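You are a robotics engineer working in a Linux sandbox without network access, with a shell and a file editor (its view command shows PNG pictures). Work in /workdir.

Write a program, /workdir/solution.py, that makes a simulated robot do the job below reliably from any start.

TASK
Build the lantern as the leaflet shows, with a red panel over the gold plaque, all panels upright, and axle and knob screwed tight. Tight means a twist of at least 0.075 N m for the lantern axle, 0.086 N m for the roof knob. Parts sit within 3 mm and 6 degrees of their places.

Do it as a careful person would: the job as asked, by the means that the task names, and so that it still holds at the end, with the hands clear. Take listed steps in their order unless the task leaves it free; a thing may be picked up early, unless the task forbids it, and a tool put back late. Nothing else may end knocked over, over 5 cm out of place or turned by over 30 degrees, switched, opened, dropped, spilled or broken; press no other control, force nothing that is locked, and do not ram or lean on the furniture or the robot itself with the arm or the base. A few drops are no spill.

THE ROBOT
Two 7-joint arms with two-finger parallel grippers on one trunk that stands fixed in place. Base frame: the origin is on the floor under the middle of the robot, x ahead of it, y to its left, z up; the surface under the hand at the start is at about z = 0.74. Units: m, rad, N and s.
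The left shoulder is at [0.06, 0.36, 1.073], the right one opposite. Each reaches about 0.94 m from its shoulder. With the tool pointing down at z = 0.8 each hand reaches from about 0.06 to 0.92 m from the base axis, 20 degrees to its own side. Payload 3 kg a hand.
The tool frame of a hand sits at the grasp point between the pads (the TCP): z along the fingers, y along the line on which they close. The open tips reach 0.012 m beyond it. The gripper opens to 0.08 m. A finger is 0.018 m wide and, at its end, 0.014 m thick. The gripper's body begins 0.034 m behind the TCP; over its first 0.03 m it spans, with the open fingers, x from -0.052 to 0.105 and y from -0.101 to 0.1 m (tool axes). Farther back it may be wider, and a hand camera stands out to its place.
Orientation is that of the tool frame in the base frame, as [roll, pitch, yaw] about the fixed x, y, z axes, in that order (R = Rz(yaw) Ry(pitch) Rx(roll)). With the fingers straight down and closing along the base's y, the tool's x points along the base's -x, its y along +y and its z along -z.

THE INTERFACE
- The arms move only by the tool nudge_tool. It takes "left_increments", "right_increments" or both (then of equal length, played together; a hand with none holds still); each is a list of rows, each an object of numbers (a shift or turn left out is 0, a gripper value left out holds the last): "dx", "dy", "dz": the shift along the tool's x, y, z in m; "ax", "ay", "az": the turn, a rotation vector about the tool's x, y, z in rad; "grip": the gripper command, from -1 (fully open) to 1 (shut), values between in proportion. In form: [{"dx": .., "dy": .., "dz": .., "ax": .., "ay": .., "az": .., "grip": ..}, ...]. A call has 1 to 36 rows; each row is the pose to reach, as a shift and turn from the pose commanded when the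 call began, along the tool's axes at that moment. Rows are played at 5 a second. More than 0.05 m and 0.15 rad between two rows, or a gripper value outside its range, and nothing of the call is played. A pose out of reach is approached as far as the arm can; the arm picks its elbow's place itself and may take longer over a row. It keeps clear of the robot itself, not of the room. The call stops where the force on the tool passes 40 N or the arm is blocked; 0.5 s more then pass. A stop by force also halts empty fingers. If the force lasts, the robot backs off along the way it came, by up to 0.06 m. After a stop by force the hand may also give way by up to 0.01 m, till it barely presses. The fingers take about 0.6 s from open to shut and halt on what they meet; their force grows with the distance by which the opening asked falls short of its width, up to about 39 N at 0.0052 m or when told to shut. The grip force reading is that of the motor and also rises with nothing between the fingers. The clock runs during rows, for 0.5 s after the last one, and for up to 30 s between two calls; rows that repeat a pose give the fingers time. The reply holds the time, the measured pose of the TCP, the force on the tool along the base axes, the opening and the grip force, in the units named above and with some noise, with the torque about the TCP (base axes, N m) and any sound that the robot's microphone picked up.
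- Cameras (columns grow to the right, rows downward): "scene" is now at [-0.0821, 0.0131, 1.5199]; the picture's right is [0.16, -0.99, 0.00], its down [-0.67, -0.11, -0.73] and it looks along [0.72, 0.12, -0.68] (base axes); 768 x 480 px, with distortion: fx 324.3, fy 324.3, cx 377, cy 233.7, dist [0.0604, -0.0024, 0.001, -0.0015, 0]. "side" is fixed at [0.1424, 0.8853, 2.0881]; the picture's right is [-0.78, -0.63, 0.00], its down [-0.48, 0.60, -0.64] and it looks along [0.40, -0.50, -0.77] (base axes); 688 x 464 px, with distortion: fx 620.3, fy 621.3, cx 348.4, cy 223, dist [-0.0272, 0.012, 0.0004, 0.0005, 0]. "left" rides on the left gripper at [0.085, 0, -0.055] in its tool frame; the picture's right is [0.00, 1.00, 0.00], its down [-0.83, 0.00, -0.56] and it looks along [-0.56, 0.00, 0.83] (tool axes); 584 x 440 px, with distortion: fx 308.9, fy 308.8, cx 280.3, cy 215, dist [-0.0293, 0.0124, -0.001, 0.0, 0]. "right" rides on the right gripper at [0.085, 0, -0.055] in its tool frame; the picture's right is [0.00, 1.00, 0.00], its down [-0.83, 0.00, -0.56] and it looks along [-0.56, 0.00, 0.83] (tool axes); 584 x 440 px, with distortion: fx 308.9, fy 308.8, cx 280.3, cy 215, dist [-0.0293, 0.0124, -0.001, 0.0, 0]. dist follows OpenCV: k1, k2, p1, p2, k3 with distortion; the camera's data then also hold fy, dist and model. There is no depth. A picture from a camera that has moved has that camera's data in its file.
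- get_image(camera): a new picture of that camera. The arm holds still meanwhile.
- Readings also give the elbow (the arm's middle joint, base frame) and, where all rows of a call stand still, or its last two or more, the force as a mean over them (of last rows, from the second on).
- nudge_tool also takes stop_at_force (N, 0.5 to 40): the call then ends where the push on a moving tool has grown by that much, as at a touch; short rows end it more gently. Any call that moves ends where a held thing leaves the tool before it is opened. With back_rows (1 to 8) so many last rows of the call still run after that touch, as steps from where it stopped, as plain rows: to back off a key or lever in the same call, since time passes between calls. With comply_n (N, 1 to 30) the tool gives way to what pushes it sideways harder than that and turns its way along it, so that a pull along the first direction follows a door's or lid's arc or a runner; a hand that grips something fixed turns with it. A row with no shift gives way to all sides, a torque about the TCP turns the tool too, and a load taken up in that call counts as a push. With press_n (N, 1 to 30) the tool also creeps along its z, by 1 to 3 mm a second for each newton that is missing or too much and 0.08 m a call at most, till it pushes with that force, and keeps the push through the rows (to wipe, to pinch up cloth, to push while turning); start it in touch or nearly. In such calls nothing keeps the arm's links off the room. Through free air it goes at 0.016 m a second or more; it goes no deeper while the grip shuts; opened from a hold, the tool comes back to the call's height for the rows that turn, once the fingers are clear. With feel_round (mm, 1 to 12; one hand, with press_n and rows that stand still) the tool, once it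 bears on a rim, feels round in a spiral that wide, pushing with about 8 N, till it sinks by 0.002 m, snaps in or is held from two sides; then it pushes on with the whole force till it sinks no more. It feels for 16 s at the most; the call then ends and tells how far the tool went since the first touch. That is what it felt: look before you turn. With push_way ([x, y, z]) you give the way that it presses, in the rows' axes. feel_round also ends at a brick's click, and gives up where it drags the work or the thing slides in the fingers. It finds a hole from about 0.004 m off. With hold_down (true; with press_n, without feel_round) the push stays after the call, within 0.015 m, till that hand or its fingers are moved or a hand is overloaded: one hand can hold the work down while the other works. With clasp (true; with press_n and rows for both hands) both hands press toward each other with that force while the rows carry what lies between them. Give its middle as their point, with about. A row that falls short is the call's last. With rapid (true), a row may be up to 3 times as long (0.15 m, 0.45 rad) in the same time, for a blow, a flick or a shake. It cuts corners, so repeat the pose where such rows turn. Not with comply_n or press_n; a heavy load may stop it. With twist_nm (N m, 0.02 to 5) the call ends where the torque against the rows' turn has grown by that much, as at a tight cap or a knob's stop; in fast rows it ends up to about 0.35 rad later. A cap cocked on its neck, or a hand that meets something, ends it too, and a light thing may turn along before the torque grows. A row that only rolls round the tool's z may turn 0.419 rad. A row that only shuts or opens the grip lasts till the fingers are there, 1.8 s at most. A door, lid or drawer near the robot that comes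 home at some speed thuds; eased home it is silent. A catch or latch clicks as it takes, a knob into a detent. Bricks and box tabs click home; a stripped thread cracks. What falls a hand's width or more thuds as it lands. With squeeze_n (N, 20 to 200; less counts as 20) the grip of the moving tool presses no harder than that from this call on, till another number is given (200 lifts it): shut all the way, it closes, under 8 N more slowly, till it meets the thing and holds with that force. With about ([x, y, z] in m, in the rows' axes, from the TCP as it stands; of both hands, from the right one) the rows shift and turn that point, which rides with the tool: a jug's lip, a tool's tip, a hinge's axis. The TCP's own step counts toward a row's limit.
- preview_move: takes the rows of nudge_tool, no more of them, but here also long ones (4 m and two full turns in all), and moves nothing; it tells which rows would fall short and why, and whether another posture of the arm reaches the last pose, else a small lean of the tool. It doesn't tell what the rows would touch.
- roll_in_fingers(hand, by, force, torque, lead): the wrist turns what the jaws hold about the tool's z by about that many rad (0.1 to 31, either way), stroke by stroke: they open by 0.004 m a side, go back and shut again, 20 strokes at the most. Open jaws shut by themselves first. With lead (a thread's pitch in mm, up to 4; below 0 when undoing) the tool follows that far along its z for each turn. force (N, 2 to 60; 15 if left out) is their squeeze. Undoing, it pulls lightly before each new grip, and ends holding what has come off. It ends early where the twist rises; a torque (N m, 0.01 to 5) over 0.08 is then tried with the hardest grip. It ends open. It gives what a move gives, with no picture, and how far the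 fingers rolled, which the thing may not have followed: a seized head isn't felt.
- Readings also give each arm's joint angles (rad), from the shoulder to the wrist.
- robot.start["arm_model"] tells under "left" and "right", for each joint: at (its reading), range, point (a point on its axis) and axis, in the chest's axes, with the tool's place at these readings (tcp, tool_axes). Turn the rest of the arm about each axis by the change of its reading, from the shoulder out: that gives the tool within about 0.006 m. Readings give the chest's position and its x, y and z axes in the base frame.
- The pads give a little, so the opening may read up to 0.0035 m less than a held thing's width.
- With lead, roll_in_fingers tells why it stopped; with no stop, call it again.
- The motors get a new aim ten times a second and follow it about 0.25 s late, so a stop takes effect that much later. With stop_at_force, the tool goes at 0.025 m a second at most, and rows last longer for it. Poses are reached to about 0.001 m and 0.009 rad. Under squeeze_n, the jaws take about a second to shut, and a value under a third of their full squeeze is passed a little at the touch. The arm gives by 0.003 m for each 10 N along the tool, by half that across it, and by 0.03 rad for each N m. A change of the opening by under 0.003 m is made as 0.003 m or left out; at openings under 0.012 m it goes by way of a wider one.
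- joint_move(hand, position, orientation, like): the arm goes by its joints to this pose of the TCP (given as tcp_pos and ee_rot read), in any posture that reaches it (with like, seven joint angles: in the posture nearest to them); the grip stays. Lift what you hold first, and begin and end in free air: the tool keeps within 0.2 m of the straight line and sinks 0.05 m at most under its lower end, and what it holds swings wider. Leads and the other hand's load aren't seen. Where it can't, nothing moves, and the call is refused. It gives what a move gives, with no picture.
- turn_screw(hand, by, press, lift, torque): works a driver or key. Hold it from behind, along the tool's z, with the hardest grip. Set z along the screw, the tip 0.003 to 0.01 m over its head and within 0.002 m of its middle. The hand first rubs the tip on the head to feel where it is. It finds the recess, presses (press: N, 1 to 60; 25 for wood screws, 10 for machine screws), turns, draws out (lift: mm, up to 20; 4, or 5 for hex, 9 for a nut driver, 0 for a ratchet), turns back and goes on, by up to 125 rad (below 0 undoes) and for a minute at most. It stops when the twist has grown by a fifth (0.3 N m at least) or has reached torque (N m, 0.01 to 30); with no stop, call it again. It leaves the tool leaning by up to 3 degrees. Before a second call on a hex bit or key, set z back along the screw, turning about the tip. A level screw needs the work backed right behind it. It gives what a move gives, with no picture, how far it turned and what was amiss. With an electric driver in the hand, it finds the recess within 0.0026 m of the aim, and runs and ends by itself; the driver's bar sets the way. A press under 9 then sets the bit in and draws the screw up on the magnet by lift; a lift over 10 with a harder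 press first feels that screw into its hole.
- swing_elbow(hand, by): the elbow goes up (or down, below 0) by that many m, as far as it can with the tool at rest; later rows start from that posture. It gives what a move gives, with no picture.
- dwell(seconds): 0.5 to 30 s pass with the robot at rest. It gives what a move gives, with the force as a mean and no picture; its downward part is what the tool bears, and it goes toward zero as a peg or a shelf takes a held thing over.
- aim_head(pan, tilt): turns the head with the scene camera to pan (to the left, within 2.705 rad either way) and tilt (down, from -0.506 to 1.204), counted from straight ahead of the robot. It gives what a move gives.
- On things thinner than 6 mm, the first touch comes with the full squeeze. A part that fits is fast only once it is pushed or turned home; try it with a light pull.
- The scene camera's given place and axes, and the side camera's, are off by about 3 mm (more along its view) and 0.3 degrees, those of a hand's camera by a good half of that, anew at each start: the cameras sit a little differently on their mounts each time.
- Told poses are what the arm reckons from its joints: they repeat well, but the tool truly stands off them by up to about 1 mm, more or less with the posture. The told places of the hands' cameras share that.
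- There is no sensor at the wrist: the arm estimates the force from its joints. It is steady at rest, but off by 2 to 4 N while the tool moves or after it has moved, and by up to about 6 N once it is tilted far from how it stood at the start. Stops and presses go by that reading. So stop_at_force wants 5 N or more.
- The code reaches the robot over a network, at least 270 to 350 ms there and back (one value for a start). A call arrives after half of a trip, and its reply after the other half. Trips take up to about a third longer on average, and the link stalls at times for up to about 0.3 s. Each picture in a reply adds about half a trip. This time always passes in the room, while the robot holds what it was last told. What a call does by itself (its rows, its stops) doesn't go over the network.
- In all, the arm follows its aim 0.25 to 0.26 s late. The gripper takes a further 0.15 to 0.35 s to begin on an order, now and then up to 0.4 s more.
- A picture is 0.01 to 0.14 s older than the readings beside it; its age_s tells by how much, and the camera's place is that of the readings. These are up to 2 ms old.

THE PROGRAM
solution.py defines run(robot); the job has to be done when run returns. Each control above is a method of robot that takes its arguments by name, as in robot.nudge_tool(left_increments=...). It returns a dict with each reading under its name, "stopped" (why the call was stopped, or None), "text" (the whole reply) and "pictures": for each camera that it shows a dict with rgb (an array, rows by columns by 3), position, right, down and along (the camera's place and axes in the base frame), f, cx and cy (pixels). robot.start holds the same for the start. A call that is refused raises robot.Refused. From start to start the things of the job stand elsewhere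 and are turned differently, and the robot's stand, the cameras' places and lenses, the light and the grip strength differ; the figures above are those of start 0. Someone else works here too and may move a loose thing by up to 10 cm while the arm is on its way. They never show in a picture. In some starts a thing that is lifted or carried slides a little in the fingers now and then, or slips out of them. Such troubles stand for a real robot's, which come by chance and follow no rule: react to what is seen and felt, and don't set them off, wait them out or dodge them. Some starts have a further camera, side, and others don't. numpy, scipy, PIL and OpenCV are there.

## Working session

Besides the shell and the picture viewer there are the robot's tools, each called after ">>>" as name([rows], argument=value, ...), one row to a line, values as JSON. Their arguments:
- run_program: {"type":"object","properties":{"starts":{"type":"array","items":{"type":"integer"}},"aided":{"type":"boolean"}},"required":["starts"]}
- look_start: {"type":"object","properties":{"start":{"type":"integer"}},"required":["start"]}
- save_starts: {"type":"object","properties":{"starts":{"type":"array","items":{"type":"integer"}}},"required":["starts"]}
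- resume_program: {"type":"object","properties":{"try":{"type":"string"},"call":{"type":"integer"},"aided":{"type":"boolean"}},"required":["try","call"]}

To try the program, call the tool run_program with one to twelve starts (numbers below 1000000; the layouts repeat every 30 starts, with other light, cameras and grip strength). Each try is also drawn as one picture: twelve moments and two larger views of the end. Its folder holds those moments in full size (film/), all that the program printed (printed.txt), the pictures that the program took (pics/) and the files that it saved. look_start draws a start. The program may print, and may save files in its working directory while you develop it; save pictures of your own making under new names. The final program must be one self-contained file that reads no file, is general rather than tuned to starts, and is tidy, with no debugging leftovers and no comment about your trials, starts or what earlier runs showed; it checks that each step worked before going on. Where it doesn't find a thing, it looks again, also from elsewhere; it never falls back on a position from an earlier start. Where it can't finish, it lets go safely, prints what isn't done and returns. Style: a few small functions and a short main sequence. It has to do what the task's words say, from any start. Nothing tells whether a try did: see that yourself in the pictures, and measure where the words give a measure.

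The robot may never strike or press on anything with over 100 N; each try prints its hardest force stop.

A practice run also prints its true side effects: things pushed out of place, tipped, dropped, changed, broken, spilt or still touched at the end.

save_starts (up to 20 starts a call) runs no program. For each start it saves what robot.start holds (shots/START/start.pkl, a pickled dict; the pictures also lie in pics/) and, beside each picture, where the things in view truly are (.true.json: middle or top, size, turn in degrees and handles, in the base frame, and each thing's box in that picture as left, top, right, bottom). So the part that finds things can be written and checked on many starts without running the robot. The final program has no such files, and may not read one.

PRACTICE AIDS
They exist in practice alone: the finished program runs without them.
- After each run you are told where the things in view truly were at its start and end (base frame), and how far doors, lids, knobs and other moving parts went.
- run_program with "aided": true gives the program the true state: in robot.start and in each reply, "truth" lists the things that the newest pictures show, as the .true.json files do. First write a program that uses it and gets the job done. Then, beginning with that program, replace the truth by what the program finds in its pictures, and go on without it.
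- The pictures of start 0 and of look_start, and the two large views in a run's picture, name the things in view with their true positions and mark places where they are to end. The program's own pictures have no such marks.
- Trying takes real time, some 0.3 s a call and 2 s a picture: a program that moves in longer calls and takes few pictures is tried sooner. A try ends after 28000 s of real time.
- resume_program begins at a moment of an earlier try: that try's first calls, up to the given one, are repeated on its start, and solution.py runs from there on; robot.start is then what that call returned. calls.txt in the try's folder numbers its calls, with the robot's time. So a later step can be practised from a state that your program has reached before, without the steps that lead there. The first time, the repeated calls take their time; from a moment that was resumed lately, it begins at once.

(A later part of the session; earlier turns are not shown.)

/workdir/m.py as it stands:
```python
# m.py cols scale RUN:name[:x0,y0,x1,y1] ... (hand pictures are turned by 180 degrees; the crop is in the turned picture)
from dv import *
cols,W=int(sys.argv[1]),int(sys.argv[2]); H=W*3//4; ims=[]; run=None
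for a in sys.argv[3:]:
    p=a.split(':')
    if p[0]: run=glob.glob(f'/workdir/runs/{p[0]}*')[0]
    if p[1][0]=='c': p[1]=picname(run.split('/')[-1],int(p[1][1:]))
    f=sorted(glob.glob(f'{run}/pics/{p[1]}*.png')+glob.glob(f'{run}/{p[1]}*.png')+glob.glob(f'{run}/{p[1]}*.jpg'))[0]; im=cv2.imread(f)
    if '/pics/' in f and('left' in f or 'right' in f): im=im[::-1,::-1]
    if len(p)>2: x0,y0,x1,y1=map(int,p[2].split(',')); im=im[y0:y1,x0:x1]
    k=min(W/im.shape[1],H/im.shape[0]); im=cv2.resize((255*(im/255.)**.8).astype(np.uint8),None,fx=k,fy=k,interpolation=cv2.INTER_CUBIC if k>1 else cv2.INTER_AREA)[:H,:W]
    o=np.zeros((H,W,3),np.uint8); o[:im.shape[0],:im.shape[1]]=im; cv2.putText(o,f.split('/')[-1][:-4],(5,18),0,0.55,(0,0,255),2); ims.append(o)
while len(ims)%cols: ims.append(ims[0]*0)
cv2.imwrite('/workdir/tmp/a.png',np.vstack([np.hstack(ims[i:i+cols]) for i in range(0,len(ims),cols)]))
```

View /workdir/tmp/a.png

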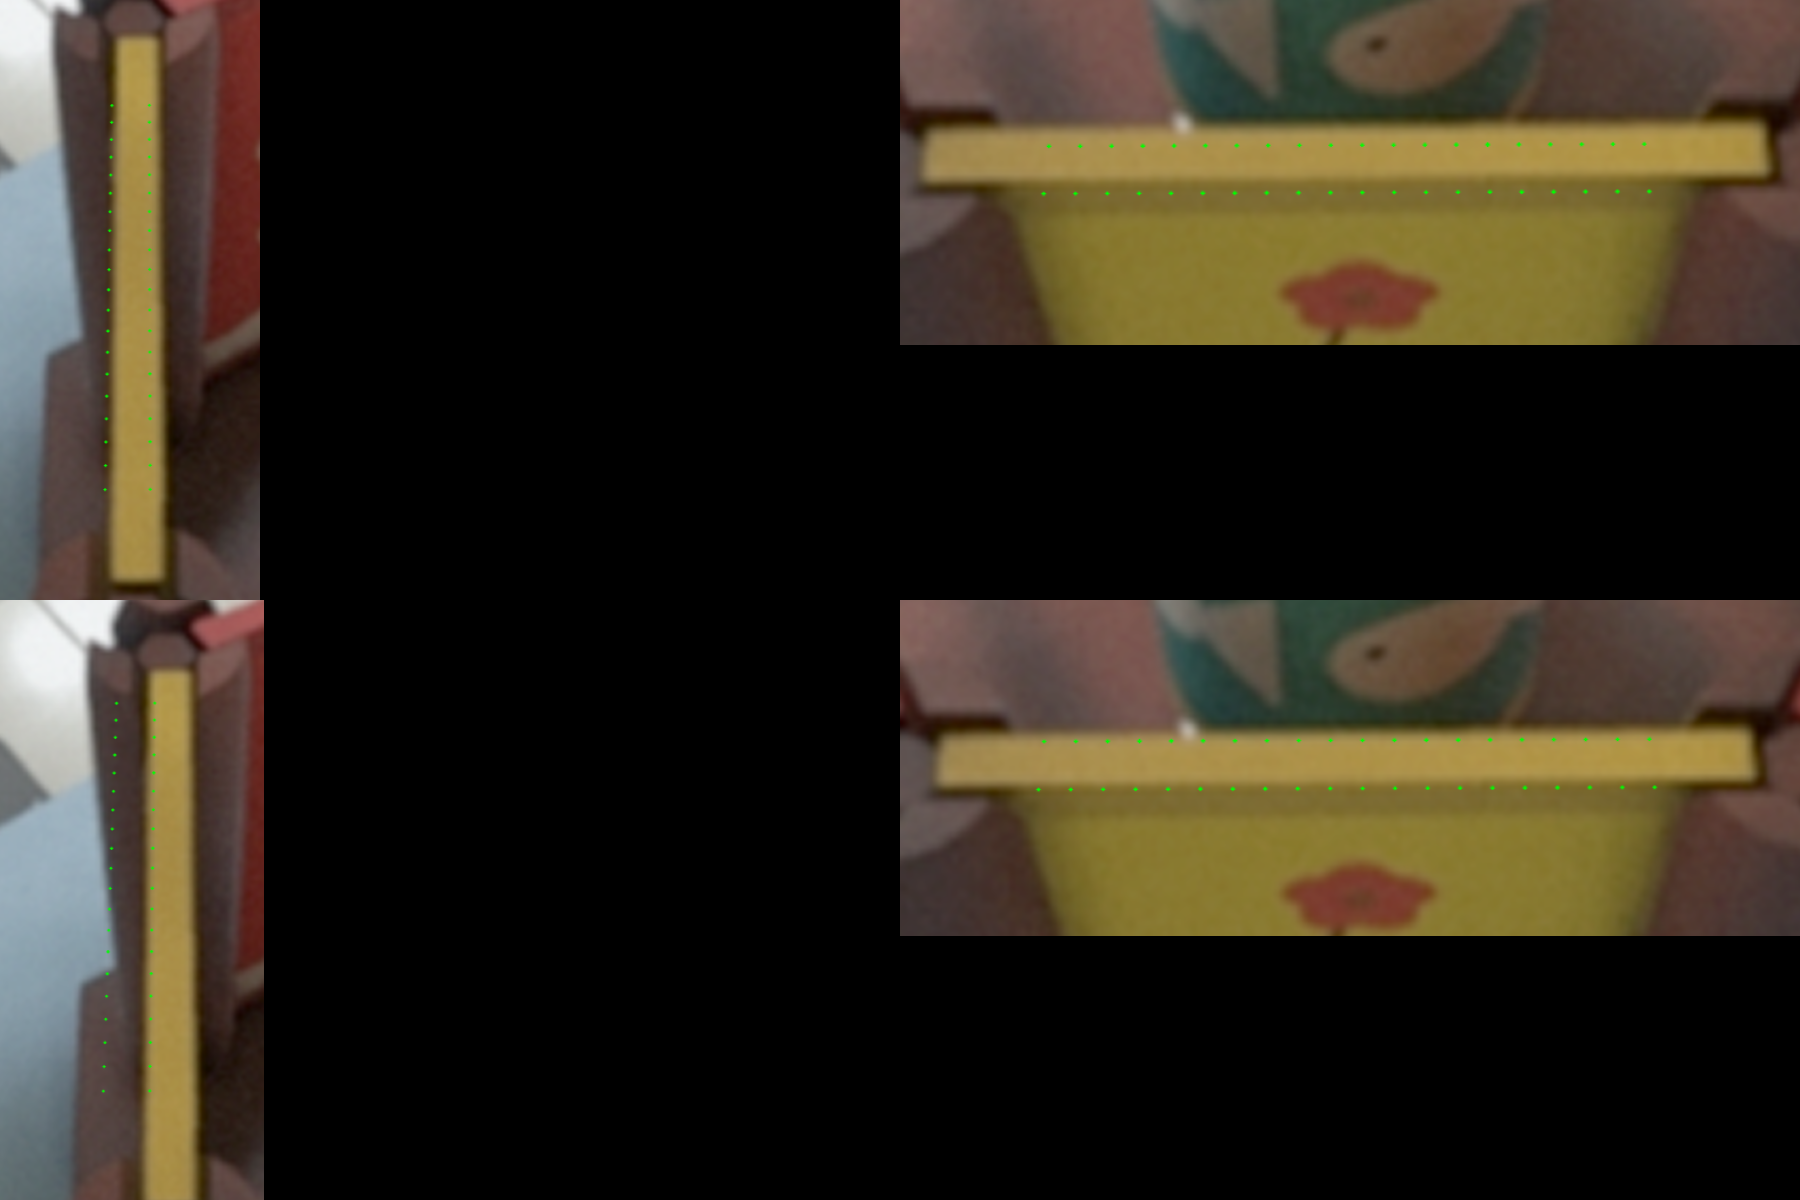

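```bash
cd /workdir; W=200 ./l 033_start185 100 130 'nudge|PRINT|> |joint|plan|roll|height|see_l' | cut -c1-200 | head -70
```

```text
[100 262s] nudge l 14 [.5418 .121 .9746] F [-.4 -1.6 1.7] o .0496 .1 q [-.9 .6 1.4 2.2 -.7 1 -1.1]
[101 262s] fit see_lantern base [.5427 .1202 .7399] d [1 .1 -.1] [0 0 9] share .87
[101 262s] > screw axle
[102 264s] nudge l 5 [.544 .1197 .9771] F [-.8 -2.0 .9] o .0496 .1 q [-.9 .6 1.4 2.2 -.7 1 -1.1]
[104 269s] nudge l 14 [.5439 .1194 .9775] F [.3 -1.4 .9] o .0496 .0 q [-.7 .3 1.2 2.2 -.3 .9 .3]
[105 269s] fit height_over_seat axle [.5432 .1198 .764] d [.5 -.4 2] [1 1 0] share .77
[105 269s] fit height_over_seat axle [.543 .1197 .7646] d [.3 -.5 -5.4] [2 1 0] share .78
[105 269s] fit height_over_seat axle [.5428 .1191 .773] d [.1 -1 -5] [-1 0 0] share .43
[105 269s] fit height_over_seat axle [.5428 .1191 .7802] d [.1 -1.1 -6.8] [-1 1 0] share .37
[105 269s] fit height_over_seat axle [.5428 .1192 .7916] d [.1 -.9 -4.4] [-1 1 0] share .33
[106 273s] nudge l 11 [.544 .1203 .9777] F [-2.0 -1.5 -.5] o .0236 .0 q [-.8 .4 1.4 2.2 -.5 .9 -.4]
[107 276s] nudge l 2 {sf: 10} [.5433 .1186 .9329] F [-.3 -.9 1.7] o .0236 .1 q [-.7 .5 1.2 2.2 -.6 .9 -.4]
[108 341s] [right_joint angles right_elbow chest position chest axes head pan tilt fingers rolled strokes pictures] 16.005
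[108 341s] roll_ l 0 {by: 16 force: 60 torque: .2 lead: 1.5} [.5443 .1205 .9283] F [-.6 -.8 1.3] o .0144 .1 q [-.4 .3 .9 2.2 -.3 .7 -.8] fingers rolled: 16.005 strokes: 7
[109 343s] nudge l 6 [.5433 .1196 .9771] F [.1 -1.0 -1.2] o .0504 .0 q [-.5 .2 1 2.2 -.2 .8 -.9]
[111 347s] nudge l 14 [.5437 .1199 .9773] F [-1.6 -2.5 .5] o .0504 .1 q [-.3 .1 .8 2.2 -.1 .8 .6]
[112 347s] fit height_over_seat axle [.5435 .1215 .7621] d [.8 1.3 .1] [1 1 0] share .76
[112 347s] fit height_over_seat axle [.5434 .1215 .7623] d [.7 1.3 -7.7] [1 1 0] share .76
[112 347s] fit height_over_seat axle [.5435 .1217 .7621] d [.8 1.5 -15.9] [2 1 0] share .76
[112 347s] fit height_over_seat axle [.5438 .1213 .7852] d [1.1 1.1 -1.8] [0 0 0] share .32
[112 347s] fit height_over_seat axle [.5441 .1213 .7906] d [1.4 1.1 -5.4] [0 -1 0] share .26
[113 353s] nudge l 14 [.5436 .1213 .9776] F [.3 -2.5 -.5] o .0234 .0 q [-.5 .2 1 2.2 -.2 .9 -.7]
[114 355s] nudge l 2 {sf: 10} [.5439 .1215 .9298] F [.0 -2.0 1.7] o .0234 .0 q [-.4 .3 .9 2.2 -.3 .8 -.6]
[115 402s] [right_joint angles right_elbow chest position chest axes head pan tilt fingers rolled strokes pictures] 10.996
[115 402s] roll_ l 0 {by: 11 force: 60 torque: .2 lead: 1.5} [.5443 .1224 .9289] F [-1.1 -1.6 1.8] o .0144 .1 q [-.4 .3 .8 2.2 -.3 .7 -2.2] fingers rolled: 10.996 strokes: 5
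[116 404s] nudge l 6 [.5428 .1208 .9744] F [-.6 -1.7 -.2] o .0504 .0 q [-.4 .2 .9 2.2 -.2 .8 -2.2]
[118 408s] nudge l 14 [.5442 .121 .9756] F [-.1 -.9 1.7] o .0504 .0 q [-.3 .1 .8 2.2 -.1 .8 -.7]
[119 408s] fit height_over_seat axle [.5381 .1204 .7621] d [-4.6 .2 .1] [-1 0 0] share .67
[119 408s] fit height_over_seat axle [.5382 .1204 .7623] d [-4.5 .2 -7.7] [-1 -1 0] share .67
[119 408s] fit height_over_seat axle [.545 .1231 .7802] d [2.3 2.9 2.2] [0 2 0] share .40
[119 408s] fit height_over_seat axle [.5381 .121 .788] d [-4.6 .8 1] [0 -1 0] share .44
[119 408s] fit height_over_seat axle [.5381 .1211 .7963] d [-4.6 .9 .3] [0 -2 0] share .32
[119 408s] PRINT done: axle
[120 413s] nudge l 14 [.6602 .2812 1.1199] F [1.4 .5 -.3] o .08 .1 q [-.3 .5 .5 1.3 -.1 1.8 .2]
[121 416s] nudge r 11 [.6595 -.1998 1.1178] F [-.7 .2 .8] o .08 .0 q [.2 .5 0 1.3 .1 1.8 .2]
[124 416s] PRINT done: finding the plaque
[124 416s] plan lamp right [0 0 .0145] .054 twists -.33 -.12 stretch .674 .592 cost 3.4 2.6 lean .00 [.5375 .1208 .909] .0s
[124 416s] > take lamp right
[125 424s] nudge l 11 [.42 .5001 1.1196] F [-.8 -1.8 -.2] o .08 .1 q [-.6 -.5 .2 2.5 .1 1.2 -.5]
[126 428s] nudge r 12 [.7726 -.1145 .8074] F [-.4 -.1 -.2] o .072 .0 q [.3 1 0 1.2 0 .9 .3]
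[128 430s] nudge r 2 {sf: 10} [.7724 -.1141 .8039] F [-.5 .8 .4] o .072 .0 q [.3 1 0 1.2 0 .9 .3] stopped in row 1 (right hand): the force on the tool passed its limit at 40 N (the readings are from a
[128 430s] PRINT trouble: the right hand stopped in row 1 (right hand): the force on the tool passed its limit at 40 N (the readings are from after the stop); the commanded pose is now the measured on
[128 430s] > recover
[129 431s] nudge l 1 [.4201 .4999 1.1197] F [-1.6 -1.5 -.3] o .08 .1 q [-.6 -.5 .2 2.5 .1 1.2 -.5]
[130 432s] nudge l 2 [.42 .5 1.1698] F [-1.1 -1.0 .3] o .08 .1 q [-.6 -.6 .2 2.4 .1 1.3 -.5]
```

```bash
cd /workdir; W=200 ./l 033_start185 128 392 'PRINT|> (take|drag|loc|draw|hand)|joint|plan|located|see_l|search \[\]|lambda' | cut -c1-170 | head -120
```

```text
[128 430s] PRINT trouble: the right hand stopped in row 1 (right hand): the force on the tool passed its limit at 40 N (the readings are from after the stop); the command
[147 463s] search [] [.608 .438 .74] yaw -.09 score .86
[147 463s] search [] [.624 -.106 .74] yaw -1.48 score .66
[147 463s] > locate lamp
[154 491s] located [.7727 -.1142 .751] [0 0 1] axis [0 0 1]
[154 491s] plan lamp right [0 0 .0145] .054 twists 2.50 .14 stretch .675 .592 cost 4.8 2.5 lean .00 [.5377 .1205 .909] .1s
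[154 491s] > take lamp right
[162 519s] fit see_lantern <lambda> [.5401 .1205 .7401] d [2.4 0 .1] [0 -2 2] share .83
[168 528s] PRINT done: lamp
[168 528s] plan drum left [0 0 .06] .055 twists -.14 .09 stretch .654 .452 cost .0 2.0 lean .00 [.5397 .1206 .8635] .2s
[168 528s] > take drum left
[177 556s] fit see_lantern <lambda> [.5377 .12 .7399] d [-2 -.6 -.1] [0 0 -6] share .98
[183 568s] PRINT done: drum
[183 568s] plan post 1 left [0 0 .127] .0235 twists -.67 .01 stretch .426 .371 cost .7 .1 lean .00 [.485 .1871 .75] .0s
[183 568s] > take post 1 left
[189 580s] PRINT trouble: the post 1 has slipped out of the fingers
[209 614s] search [] [.608 .438 .74] yaw -.09 score .86
[209 614s] search [] [.624 -.106 .74] yaw -1.48 score .66
[209 614s] > locate post 1
[217 642s] located [.5719 .4001 .817] [0 0 1] axis [.01 0 1]
[217 642s] plan post 2 left [0 0 .127] .0235 twists -.81 .01 stretch .442 .371 cost .8 .1 lean .00 [.4845 .1868 .75] .0s
[217 642s] > take post 2 left
[225 672s] fit see_lantern base [.5374 .1195 .7401] d [-.2 -.5 .1] [0 0 2] share .84
[230 678s] PRINT done: post in socket 1
[230 678s] plan post 3 left [0 0 .127] .0235 twists .11 .20 stretch .468 .380 cost .3 .4 lean .00 [.453 .1069 .75] .0s
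[230 678s] > take post 3 left
[238 702s] fit see_lantern base [.5379 .1196 .7402] d [.5 .1 .2] [0 0 -4] share .58
[245 710s] PRINT done: post in socket 2
[245 710s] plan post 4 left [0 0 .127] .0235 twists .39 -.81 stretch .491 .461 cost .4 .3 lean .00 [.5063 .0404 .75] .0s
[245 710s] > take post 4 left
[253 732s] fit see_lantern base [.5377 .12 .74] d [-.2 .4 0] [0 0 -4] share .33
[261 743s] PRINT done: post in socket 3
[261 743s] plan post 5 left [0 0 .127] .0235 twists .27 .14 stretch .505 .525 cost .5 .1 lean .00 [.5902 .0528 .75] .0s
[261 743s] > take post 5 left
[269 764s] fit see_lantern base [.5377 .1201 .74] d [0 .1 0] [0 0 3] share .39
[276 772s] PRINT done: post in socket 4
[276 772s] plan post 6 left [0 0 .127] .0235 twists .15 1.05 stretch .529 .519 cost .0 .4 lean .00 [.6221 .1322 .75] .0s
[276 772s] > take post 6 left
[284 792s] fit see_lantern base [.5377 .1205 .74] d [0 .4 0] [0 0 2] share .38
[290 799s] PRINT done: post in socket 5
[290 799s] plan post 1 left [0 0 .127] .0235 twists -.63 -1.12 stretch .427 .446 cost .2 .6 lean .01 [.5692 .1997 .75] .0s
[290 799s] > take post 1 left
[298 817s] fit see_lantern base [.532 .1255 .74] d [-5.6 5.1 0] [0 0 -3] share .37
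[300 819s] fit see_lantern base [.5314 .1262 .74] d [-.7 .7 0] [0 0 0] share .39
[308 844s] fit see_lantern base [.5316 .1261 .74] d [.2 -.1 0] [0 0 0] share .39
[315 868s] fit see_lantern base [.5314 .126 .74] d [-.2 0 0] [0 0 -1] share .39
[321 891s] fit see_lantern base [.5314 .1266 .74] d [-.1 .6 0] [0 0 0] share .40
[329 916s] fit see_lantern base [.5314 .1264 .74] d [.1 -.2 0] [0 0 0] share .40
[334 940s] PRINT trouble: the post 1 doesnt go in
[343 955s] search [] [.54 .122 .74] yaw 2.15 score .85
[343 955s] fit st <lambda> [.5372 .1201 .7402] d [-2.8 -1.9 .2] [1 0 86] share .57
[343 955s] fit st <lambda> [.5371 .1202 .7403] d [5.7 -6.2 .3] [1 -1 0] share .56
[343 955s] search [] [.624 -.102 .74] yaw -1.48 score .66
[346 969s] fit see_lantern base [.5376 .1205 .74] d [.5 .3 0] [0 0 -2] share .31
[351 975s] PRINT done: post in socket 6
[351 975s] plan red panel 1 left [0 0 .113] .005 twists -.78 -1.48 stretch .562 .377 cost 1.1 2.7 lean .00 [.4692 .1482 .8095] .0s
[351 975s] > take red panel 1 left
[354 985s] PRINT trouble: the left hand met something on its way to the red panel 1
[373 1018s] search [] [.54 .122 .74] yaw 2.23 score .87
[373 1018s] fit st <lambda> [.5377 .1199 .7399] d [-2.3 -2.1 -.1] [2 0 2] share .61
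[373 1018s] fit st <lambda> [.5377 .1199 .7399] d [0 -.5 -.1] [2 0 2] share .61
[373 1018s] search [] [.624 -.106 .74] yaw -1.48 score .67
[373 1018s] > locate red panel 1
[388 1069s] located [.5667 -.0542 .8091] [0 -.09 1] axis [.09 .01 1]
[388 1069s] PRINT trouble: no hand gets at the red panel 1
```

```bash
cd /workdir; W=200 ./l 033_start185 351 388 . | grep -v "search\|st block\|st comb\|st roof" | cut -c1-190 | head -70; python m.py 3 640 033_start185:c127 :c298 :c353 :c376 :c378 :c380
```

```text
[351 975s] fit height_over_seat post [.5691 .1993 .7499] d [-.6 -.2 -.1] [1 0 0] share .78
[351 975s] fit height_over_seat post [.569 .1992 .7503] d [-.8 -.3 -7.7] [1 -1 1] share .77
[351 975s] fit height_over_seat post [.569 .1992 .7649] d [-.7 -.3 -1.1] [1 0 -4] share .55
[351 975s] fit height_over_seat post [.5692 .1993 .7734] d [-.6 -.2 -1.6] [1 0 -2] share .52
[351 975s] fit height_over_seat post [.5691 .1993 .7874] d [-.6 -.2 3.4] [1 0 -2] share .50
[351 975s] PRINT done: post in socket 6
[351 975s] plan red panel 1 left [0 0 .113] .005 twists -.78 -1.48 stretch .562 .377 cost 1.1 2.7 lean .00 [.4692 .1482 .8095] .0s
[351 975s] > take red panel 1 left
[352 981s] nudge l 22 [.5597 -.0562 .9161] F [.8 -.1 1.2] o .0226 .0 q [.1 .6 .7 1.8 -.5 .9 -.5]
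[353 981s] fit st panel [.561 -.0557 .748] d [1.5 .3 0] [1 -5 -44] share .32
[353 981s] fit st panel [.562 -.0631 .748] d [2.5 -7.1 0] [0 0 -13] share .35
[354 985s] nudge l 2 {sf: 10} [.5612 -.0554 .8812] F [-.1 -2.1 1.2] o .0226 .0 q [.1 .7 .7 1.8 -.5 .9 -.5] TOUCH2
[354 985s] PRINT trouble: the left hand met something on its way to the red panel 1
[354 985s] > recover
[355 986s] nudge l 1 [.5613 -.0554 .8813] F [.2 -1.8 .9] o .0376 .1 q [.1 .7 .7 1.8 -.5 .9 -.5]
[356 987s] nudge l 2 [.5605 -.0553 .931] F [-.3 -1.8 1.5] o .0376 .0 q [.1 .6 .7 1.8 -.5 .9 -.5]
[357 992s] nudge l 21 [.421 .5009 1.1198] F [.5 -.8 1.2] o .0376 .0 q [-.7 -.6 .3 2.5 .2 1.2 -.5]
[358 993s] nudge r 1 [.4216 -.5004 1.1215] F [-1.4 .9 -.3] o .08 .0 q [-.1 -.5 -.3 2.5 -.1 1.2 -.3]
[359 995s] nudge r 2 [.4223 -.5006 1.1722] F [-.3 1.4 -.4] o .08 .1 q [-.1 -.6 -.2 2.3 -.1 1.4 -.3]
[360 996s] nudge r 5 [.4198 -.5001 1.1195] F [-.2 2.1 .3] o .08 .1 q [-.1 -.6 -.3 2.5 -.1 1.2 -.2]
[360 996s] > survey
[361 1000s] nudge l 11 [.661 .28 1.1204] F [.8 -1.1 .3] o .0796 .1 q [-.4 .5 .6 1.3 -.2 1.8 .3]
[362 1003s] nudge r 11 [.6596 -.1997 1.1191] F [-.8 1.4 .6] o .08 .0 q [.2 .5 .1 1.3 .1 1.8 .2]
[365 1007s] nudge l 8 [.5999 .5002 1.121] F [.8 1.2 .3] o .0796 .0 q [-.7 .3 .5 1.6 -.2 1.7 -.1]
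[366 1009s] nudge r 8 [.6403 -.0499 1.1201] F [-2.0 1.7 .3] o .08 .0 q [.4 .6 .1 1 .1 1.8 .5]
[369 1014s] nudge r 14 [.6018 -.5002 1.1197] F [-.4 .7 .8] o .08 .0 q [-.1 .2 -.1 1.6 -.1 1.7 -.2]
[370 1018s] nudge l 14 [.64 .0501 1.1192] F [-.3 .0 .9] o .0796 .0 q [0 .7 .7 1 -.2 1.8 .6]
[373 1018s] fit st <lambda> [.5377 .1199 .7399] d [-2.3 -2.1 -.1] [2 0 2] share .61
[373 1018s] fit st <lambda> [.5377 .1199 .7399] d [0 -.5 -.1] [2 0 2] share .61
[373 1018s] knob [.5435 .6976 .7522] [-.45 -.89 0] share .42
[373 1018s] > locate red panel 1
[373 1018s] > hunt red panel 1
[373 1018s] hunt [.6157 -.053 .8103] [.1 .05 .99]
[374 1035s] nudge l 14 [.4202 .5003 1.1183] F [.1 -.9 .9] o .0796 .1 q [-.7 -.6 .2 2.5 .1 1.2 -.5]
[375 1039s] nudge r 14 [.5473 -.0618 .9418] F [-.6 .6 .4] o .08 .1 q [.3 .3 .2 1.9 -.1 1.1 .1]
[377 1043s] nudge r 14 [.5681 -.0668 .9409] F [.8 1.9 .4] o .08 .0 q [.2 .3 .4 2 -.4 .9 -1.3]
[379 1049s] nudge r 25 [.5539 -.0466 .9946] F [.5 .1 -.1] o .08 .0 q [.4 .2 .2 2 .2 .9 1.3]
[380 1051s] nudge r 3 [.5532 -.0443 .9399] F [-.1 .8 -.2] o .08 .0 q [.4 .3 .2 2.1 .2 .8 1.4]
[381 1051s] > hunt red panel 1
[381 1051s] hunt [.5684 -.0554 .8103] [.07 .01 1]
[381 1051s] > fit_any_way red panel 1
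[381 1051s] fit closely panel [.5611 -.0549 .748] d [-3.2 1 -1] [-4 25 -19] share .46
[381 1051s] fit closely panel [.5725 -.0536 .8704] d [-.1 1.3 -1.2] [-3 25 -19] share .45
[381 1051s] fit closely panel [.5609 -.0548 .7478] d [.5 .5 -.2] [-9 94 5] share .46
[381 1051s] fit closely panel [.5725 -.0536 .8703] d [12 1.7 -.7] [-9 94 4] share .44
[381 1051s] fit closely panel [.5609 -.055 .7479] d [-.2 -.1 -.1] [-2 1 -2] share .46
[381 1051s] fit closely panel [.5609 -.055 .7479] d [0 0 0] [0 0 0] share .46
[381 1051s] fit_any_way [.5667 -.0542 .8091] [.09 .01 1] .46
[382 1058s] nudge r 16 [.6056 -.0603 .9412] F [.3 -.3 .7] o .08 .0 q [.3 .5 .3 1.7 -.1 1.2 .1]
[384 1062s] nudge r 14 [.6231 -.0636 .9408] F [1.0 .3 -.7] o .08 .1 q [.1 .4 .4 1.8 -.5 .9 -1.3]
[386 1068s] nudge r 24 [.6092 -.0446 .942] F [.9 .6 -.3] o .08 .1 q [.4 .4 .1 1.9 .2 .9 1.3]
[387 1069s] nudge r 2 [.6089 -.0417 .9405] F [.4 -.5 1.4] o .08 .0 q [.4 .4 .1 1.9 .2 .9 1.4]
[388 1069s] > hunt red panel 1
[388 1069s] hunt [.5681 -.0525 .8082] [.06 .03 1]
[388 1069s] > fit_any_way red panel 1
[388 1069s] fit closely panel [.5622 -.055 .7477] d [-2.2 -.8 .9] [8 25 -8] share .45
[388 1069s] fit closely panel [.5716 -.0517 .8727] d [-.1 -.9 3.1] [1 2 -31] share .49
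[388 1069s] fit closely panel [.6125 -.0504 .748] d [3 5.7 -1.2] [40 -15 -3] share .47
[388 1069s] fit closely panel [.6229 -.0506 .8707] d [1.1 -.7 -.7] [56 -19 -4] share .45
[388 1069s] fit closely panel [.5622 -.0549 .7478] d [0 0 0] [0 0 0] share .45
[388 1069s] fit closely panel [.5622 -.055 .7477] d [0 0 0] [0 0 1] share .45
[388 1069s] fit_any_way [.5674 -.0538 .809] [.08 .02 1] .45
[388 1069s] located [.5667 -.0542 .8091] [0 -.09 1] axis [.09 .01 1]
[388 1069s] PRINT trouble: no hand gets at the red panel 1
[388 1069s] > recoverTraceback (most recent call last):
  File "/workdir/m.py", line 7, in <module>
    if p[1][0]=='c': p[1]=picname(run.split('/')[-1],int(p[1][1:]))
                          ~~~~~~~^^^^^^^^^^^^^^^^^^^^^^^^^^^^^^^^^^
  File "/workdir/dv.py", line 81, in picname
    return fs[len(fs)-len(calls)+calls.index(call)]
                                 ~~~~~~~~~~~^^^^^^
ValueError: 380 is not in list
```

```bash
cd /workdir; W=200 ./l 033_start189 280 400 'PRINT|> (take|drag|loc|draw|hand)|joint|plan|located|see_l|see_held|sf: 8|press|height|lambda' | cut -c1-200 | head -120
```

```text
[280 779s] fit height_over_seat panel_top [.4943 -.0807 .7622] d [.4 0 -.8] [0 0 1] share .89
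[280 779s] fit height_over_seat panel_top [.4939 -.0807 .7713] d [.1 0 .3] [0 0 -2] share .72
[280 779s] fit height_over_seat panel_top [.4939 -.0807 .7714] d [.1 0 -7.6] [0 0 -3] share .72
[280 779s] fit height_over_seat panel_top [.4935 -.0807 .7878] d [-.4 0 -.2] [0 0 -8] share .54
[280 779s] fit height_over_seat panel_top [.4931 -.0808 .7981] d [-.7 0 1.1] [0 0 -5] share .41
[280 779s] PRINT done: red panel on side 3
[280 779s] plan red panel 3 right [0 0 .113] .005 twists 1.58 .17 stretch .597 .504 cost .4 2.3 lean .00 [.6064 -.1415 .8095] .0s
[280 779s] > take red panel 3 right
[287 797s] fit see_held panel [.6072 -.1421 .9097] d [-.1 .2 0] [2 0 11] share .65
[287 797s] fit see_held panel [.6068 -.1425 .9099] d [-.5 -.2 .2] [0 1 8] share .53
[287 797s] fit see_lantern <lambda> [.5666 -.0799 .74] d [-1.1 -1.2 0] [0 0 1] share .54
[295 814s] fit height_over_seat panel_top [.6054 -.1427 .7651] d [0 0 2.1] [0 0 3] share .80
[295 814s] fit height_over_seat panel_top [.6052 -.1423 .7731] d [-.2 .4 2.1] [0 0 8] share .83
[295 814s] fit height_over_seat panel_top [.6052 -.1424 .7732] d [-.2 .4 -5.8] [0 0 9] share .81
[295 814s] fit height_over_seat panel_top [.6051 -.1421 .7854] d [-.4 .6 -2.6] [0 0 1] share .57
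[295 814s] fit height_over_seat panel_top [.605 -.142 .7973] d [-.4 .7 .3] [0 0 -4] share .53
[295 814s] PRINT done: red panel on side 5
[295 814s] plan yellow panel 1 right [0 0 .113] .005 twists -1.38 -.08 stretch .505 .495 cost 1.0 2.2 lean .00 [.5278 -.017 .8095] .0s
[295 814s] > take yellow panel 1 right
[305 840s] fit see_held panel [.5286 -.0175 .9084] d [.5 .1 0] [-1 0 17] share .76
[305 840s] fit see_held panel [.529 -.0174 .9082] d [.8 .2 -.2] [-1 -1 18] share .73
[305 840s] fit see_lantern <lambda> [.5676 -.0794 .74] d [1 .5 0] [0 0 -3] share .49
[313 856s] fit height_over_seat panel_top [.5288 -.0162 .7647] d [-.1 .2 1.7] [0 0 1] share .97
[313 856s] fit height_over_seat panel_top [.529 -.0165 .7652] d [0 0 -5.8] [0 0 0] share .88
[313 856s] fit height_over_seat panel_top [.5288 -.0161 .7725] d [-.2 .4 -6.5] [0 0 6] share .74
[313 856s] fit height_over_seat panel_top [.5286 -.0159 .7848] d [-.3 .5 -3.2] [0 0 -3] share .53
[313 856s] fit height_over_seat panel_top [.5286 -.0158 .7947] d [-.4 .7 -2.3] [0 0 6] share .43
[313 856s] PRINT done: yellow panel on side 2
[313 856s] plan yellow panel 2 right [0 0 .113] .005 twists -1.39 -.92 stretch .556 .435 cost 1.0 2.5 lean .00 [.5324 -.1444 .8095] .0s
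[313 856s] > take yellow panel 2 right
[322 879s] fit see_held panel [.5321 -.1441 .911] d [.2 -.2 .6] [0 0 8] share .56
[322 879s] fit see_held panel [.5304 -.1437 .9156] d [-1.5 .3 5.2] [6 17 -4] share .49
[322 879s] fit see_lantern <lambda> [.5656 -.0792 .74] d [-2.1 .2 0] [0 0 4] share .39
[329 890s] fit see_held panel [.5309 -.1453 .9099] d [0 0 .7] [0 0 -13] share .35
[329 890s] fit see_held panel [.5312 -.1454 .9127] d [.3 -.2 3.5] [1 3 -12] share .38
[329 890s] fit see_lantern <lambda> [.5656 -.0794 .74] d [-.1 -.2 0] [0 0 -1] share .38
[338 908s] fit height_over_seat panel_top [.5305 -.1446 .7663] d [-.1 -.1 3.3] [0 0 -5] share .68
[338 908s] fit height_over_seat panel_top [.5304 -.1447 .767] d [-.2 -.3 -4] [0 0 -11] share .57
[338 908s] fit height_over_seat panel_top [.5303 -.1449 .7754] d [-.3 -.5 -3.6] [0 0 -22] share .50
[338 908s] fit height_over_seat panel_top [.5302 -.1452 .79] d [-.4 -.7 2] [0 0 -8] share .33
[338 908s] fit height_over_seat panel_top [.5292 -.147 .7991] d [-1.4 -2.6 2.1] [1 -1 -5] share .36
[338 908s] PRINT done: yellow panel on side 4
[338 908s] plan yellow panel 3 right [0 0 .113] .005 twists 1.74 1.15 stretch .607 .560 cost .4 2.4 lean .00 [.6395 -.0772 .8095] .0s
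[338 908s] > take yellow panel 3 right
[346 927s] fit see_held panel [.6393 -.0772 .9109] d [.3 -.5 -.5] [-1 -2 18] share .64
[346 927s] fit see_held panel [.6393 -.0771 .9103] d [.3 -.3 -1] [-4 -2 19] share .63
[346 927s] fit see_lantern <lambda> [.5675 -.0813 .74] d [1.9 -1.9 0] [0 0 -50] share .14
[346 927s] PRINT trouble: the lantern isnt seen where it was
[355 946s] fit st <lambda> [.5748 -.0884 .7401] d [2.8 -2.4 .1] [0 1 16] share .30
[355 946s] fit st <lambda> [.5715 -.0883 .7397] d [5.8 -8.9 -.3] [1 0 63] share .27
[358 962s] fit see_held panel [.6492 -.0764 .9093] d [-.8 .3 .1] [2 4 -18] share .44
[358 962s] fit see_held panel [.6496 -.0768 .9109] d [-.3 -.1 1.7] [11 5 -31] share .52
[358 962s] fit see_lantern <lambda> [.5773 -.0896 .74] d [2.5 -1.2 0] [0 0 8] share .21
[368 980s] fit height_over_seat panel_top [.6539 -.0787 .7642] d [3.4 .5 1.2] [0 2 0] share .42
[368 980s] fit height_over_seat panel_top [.6477 -.0796 .7746] d [-2.8 -.4 3.6] [0 -1 -4] share .45
[368 980s] fit height_over_seat panel_top [.6477 -.0796 .7787] d [-2.8 -.4 -.3] [0 -1 -2] share .48
[368 980s] fit height_over_seat panel_top [.6478 -.0796 .7863] d [-2.7 -.4 -1.7] [0 -1 3] share .45
[368 980s] fit height_over_seat panel_top [.6478 -.0796 .7971] d [-2.7 -.4 .1] [0 -1 16] share .33
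[368 980s] PRINT done: yellow panel on side 6
[368 980s] plan roof left [0 0 .049] .029 twists .15 -.19 stretch .693 .601 cost .8 1.6 lean .00 [.5773 -.0896 .8795] .1s
[371 990s] fit see_lantern <lambda> [.5766 -.0914 .7399] d [-.7 -1.9 -.1] [0 0 -23] share .26
[371 990s] > take roof left
[379 1012s] fit see_held roof [.5754 -.0922 .965] d [.1 -.4 .4] [-2 1 -6] share .68
[379 1012s] fit see_held roof [.5754 -.0922 .965] d [.1 -.4 .4] [-2 1 -6] share .68
[384 1029s] nudge l 1 {press_n: 10 feel_round: 4} [.5742 -.0878 .9382] F [2.2 1.0 -.7] o .0277 25.8 q [.6 .5 .1 1.7 -.1 .9 -.1] stopped in row 1 (left hand): it sank and bears again or is held from tw
[387 1032s] fit height_over_seat roof [.5764 -.0914 .8853] d [-.2 .1 5.8] [-7 -18 -103] share .62
[387 1032s] fit height_over_seat roof [.574 -.0884 .8895] d [-2.6 3.1 2] [-1 -2 -118] share .75
[387 1032s] fit height_over_seat roof [.574 -.0884 .8895] d [-2.6 3.1 -6] [-1 -1 -118] share .76
[387 1032s] fit height_over_seat roof [.5763 -.0917 .9023] d [-.2 -.2 -2.2] [-4 -10 -2] share .08
[387 1032s] fit height_over_seat roof [.5765 -.0916 .9113] d [-.1 0 -2.2] [-1 1 10] share .06
[391 1040s] fit height_over_seat roof [.5738 -.0883 .89] d [-2.8 3.3 10.5] [-2 -1 -118] share .62
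[391 1040s] fit height_over_seat roof [.5736 -.0877 .8904] d [-3 3.8 2.9] [2 1 -116] share .58
[391 1040s] fit height_over_seat roof [.5736 -.0879 .8904] d [-3 3.6 -5.1] [2 0 -116] share .60
[391 1040s] fit height_over_seat roof [.5745 -.0903 .898] d [-2.1 1.3 -6.5] [12 6 -21] share .08
[391 1040s] fit height_over_seat roof [.575 -.0925 .9168] d [-1.6 -1 3.3] [1 0 15] share .06
[391 1040s] PRINT trouble: the roof isnt seen in its place
```

```bash
cd /workdir; W=200 ./l 033_start189 313 346 . | cut -c1-190; python m.py 3 640 033_start189:c322 :c329 :c336 :c338 :c346 :c371
```

```text
[313 856s] fit height_over_seat panel_top [.5288 -.0162 .7647] d [-.1 .2 1.7] [0 0 1] share .97
[313 856s] fit height_over_seat panel_top [.529 -.0165 .7652] d [0 0 -5.8] [0 0 0] share .88
[313 856s] fit height_over_seat panel_top [.5288 -.0161 .7725] d [-.2 .4 -6.5] [0 0 6] share .74
[313 856s] fit height_over_seat panel_top [.5286 -.0159 .7848] d [-.3 .5 -3.2] [0 0 -3] share .53
[313 856s] fit height_over_seat panel_top [.5286 -.0158 .7947] d [-.4 .7 -2.3] [0 0 6] share .43
[313 856s] PRINT done: yellow panel on side 2
[313 856s] plan yellow panel 2 right [0 0 .113] .005 twists -1.39 -.92 stretch .556 .435 cost 1.0 2.5 lean .00 [.5324 -.1444 .8095] .0s
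[313 856s] > take yellow panel 2 right
[314 862s] nudge r 23 [.6671 -.3513 .9948] F [-.7 .2 -.5] o .023 .1 q [.8 .4 -.8 1.9 .3 1 .6]
[315 865s] nudge r 7 [.7004 -.4262 .9164] F [.5 -1.1 -.4] o .023 .1 q [.6 .6 -.8 1.8 .6 .9 1]
[316 865s] fit st panel [.6981 -.4173 .7479] d [-2.2 8.6 -.1] [-5 54 14] share .60
[316 865s] fit st panel [.698 -.4171 .748] d [-2.4 8.9 0] [-4 55 14] share .60
[317 868s] nudge r 2 {sf: 10} [.7049 -.4177 .861] F [.2 .3 .6] o .023 .1 q [.6 .8 -.7 1.8 .6 .9 1]
[318 868s] fit st panel [.6963 -.4172 .7479] d [-1.9 .2 0] [-2 23 -58] share .52
[318 868s] fit st panel [.701 -.4236 .7481] d [2.8 -6.3 .3] [2 -14 -11] share .58
[319 870s] nudge r 1 [.7061 -.4171 .8603] F [-.1 -.7 .2] o .023 .0 q [.6 .8 -.7 1.7 .6 1 1.1]
[320 872s] nudge r 1 {squeeze_n: 200} [.706 -.4172 .8604] F [-.4 -.7 .2] o .005 25.7 q [.6 .8 -.7 1.7 .6 1 1.1]
[321 879s] nudge r 32 [.5326 -.1451 1.0232] F [.5 -1.2 -.4] o .005 26.3 q [1.2 0 -.7 2.2 0 .9 .9]
[322 879s] fit see_held panel [.5321 -.1441 .911] d [.2 -.2 .6] [0 0 8] share .56
[322 879s] fit see_held panel [.5304 -.1437 .9156] d [-1.5 .3 5.2] [6 17 -4] share .49
[322 879s] fit see_lantern <lambda> [.5656 -.0792 .74] d [-2.1 .2 0] [0 0 4] share .39
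[323 881s] nudge r 1 [.5305 -.1449 1.0055] F [.3 -.4 .3] o .005 26.4 q [1.1 0 -.7 2.3 0 .9 .9]
[324 883s] nudge r 25 {sf: 8} [.5313 -.1442 .9979] F [.1 -.6 -.4] o .005 25.7 q [1.1 0 -.7 2.3 0 .9 .9] TOUCH5
[325 885s] nudge r 23 {sf: 8} [.5314 -.1444 .9906] F [-.8 -.4 1.2] o .005 25.7 q [1.1 0 -.7 2.3 0 .8 .9] TOUCH5
[326 887s] nudge r 20 {sf: 8} [.5305 -.1444 .9799] F [-.4 .6 -.9] o .005 25.7 q [1.1 0 -.7 2.3 0 .8 .9] TOUCH5
[327 888s] nudge r 17 {sf: 8} [.5311 -.1451 .9788] F [.7 -.3 .2] o .005 26.1 q [1.1 0 -.7 2.3 0 .8 .9] TOUCH3
[328 890s] nudge r 5 [.5309 -.1455 1.0212] F [-.8 -1.1 -1.0] o .005 26.1 q [1.1 0 -.7 2.2 0 .9 1]
[329 890s] fit see_held panel [.5309 -.1453 .9099] d [0 0 .7] [0 0 -13] share .35
[329 890s] fit see_held panel [.5312 -.1454 .9127] d [.3 -.2 3.5] [1 3 -12] share .38
[329 890s] fit see_lantern <lambda> [.5656 -.0794 .74] d [-.1 -.2 0] [0 0 -1] share .38
[330 892s] nudge r 1 [.5309 -.1442 1.0043] F [-.1 -.9 1.2] o .005 26.3 q [1.1 0 -.7 2.3 0 .9 .9]
[331 894s] nudge r 25 {sf: 8} [.5318 -.1435 .9906] F [-.5 -.6 2.0] o .005 26.2 q [1.1 0 -.7 2.3 0 .9 .9] TOUCH7
[332 900s] nudge r 21 {sf: 8} [.5308 -.1432 .9212] F [-.7 .3 5.0] o .005 26.1 q [1.1 .2 -.6 2.3 .1 .7 .8]
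[333 901s] nudge r 1 [.5304 -.1436 .9203] F [-.6 -.4 1.6] o .021 .1 q [1.1 .2 -.6 2.3 .2 .7 .8]
[334 902s] nudge r 2 [.531 -.1441 .9905] F [.5 -.5 -1.0] o .021 .1 q [1.1 0 -.6 2.3 0 .8 .9]
[335 904s] nudge r 5 [.5303 -.144 .974] F [.0 -.7 -.1] o .0499 .1 q [1.1 .1 -.6 2.3 0 .8 .9]
[337 908s] nudge r 14 [.5307 -.1451 .9746] F [-.6 .0 -.4] o .0499 .0 q [1 0 -.6 2.3 0 .8 -.7]
[338 908s] fit height_over_seat panel_top [.5305 -.1446 .7663] d [-.1 -.1 3.3] [0 0 -5] share .68
[338 908s] fit height_over_seat panel_top [.5304 -.1447 .767] d [-.2 -.3 -4] [0 0 -11] share .57
[338 908s] fit height_over_seat panel_top [.5303 -.1449 .7754] d [-.3 -.5 -3.6] [0 0 -22] share .50
[338 908s] fit height_over_seat panel_top [.5302 -.1452 .79] d [-.4 -.7 2] [0 0 -8] share .33
[338 908s] fit height_over_seat panel_top [.5292 -.147 .7991] d [-1.4 -2.6 2.1] [1 -1 -5] share .36
[338 908s] PRINT done: yellow panel on side 4
[338 908s] plan yellow panel 3 right [0 0 .113] .005 twists 1.74 1.15 stretch .607 .560 cost .4 2.4 lean .00 [.6395 -.0772 .8095] .0s
[338 908s] > take yellow panel 3 right
[339 912s] nudge r 12 [.7523 -.4211 .917] F [.0 -.3 1.4] o .023 .0 q [.4 .7 -.6 1.6 .5 1 -2]
[340 912s] fit st panel [.7497 -.4234 .7479] d [-2.5 -1.4 -.1] [-1 14 -43] share .52
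[340 912s] fit st panel [.7497 -.4235 .7479] d [-2.6 -1.5 -.1] [-1 15 -42] share .52
[341 916s] nudge r 2 {sf: 10} [.7506 -.4254 .8608] F [-.4 .2 -.3] o .023 .1 q [.4 .8 -.6 1.6 .5 .9 -2]
[342 916s] fit st panel [.7494 -.4229 .7478] d [-.3 .5 -.1] [0 0 0] share .60
[342 916s] fit st panel [.7494 -.4228 .7478] d [-.4 .6 -.1] [0 0 0] share .60
[343 918s] nudge r 1 [.7508 -.4226 .8606] F [-.2 -.4 .5] o .023 .0 q [.4 .8 -.6 1.6 .5 .9 -2]
[344 919s] nudge r 1 {squeeze_n: 200} [.7503 -.423 .8604] F [.1 .0 .8] o .005 25.8 q [.4 .8 -.6 1.6 .5 .9 -2]
[345 927s] nudge r 34 [.6391 -.0782 1.0242] F [-.3 .0 .9] o .005 25.6 q [1 .4 -.6 1.7 .3 1.1 -1.3]
[346 927s] fit see_held panel [.6393 -.0772 .9109] d [.3 -.5 -.5] [-1 -2 18] share .64
[346 927s] fit see_held panel [.6393 -.0771 .9103] d [.3 -.3 -1] [-4 -2 19] share .63
[346 927s] fit see_lantern <lambda> [.5675 -.0813 .74] d [1.9 -1.9 0] [0 0 -50] share .14
[346 927s] PRINT trouble: the lantern isnt seen where it was
[346 927s] > recover
```

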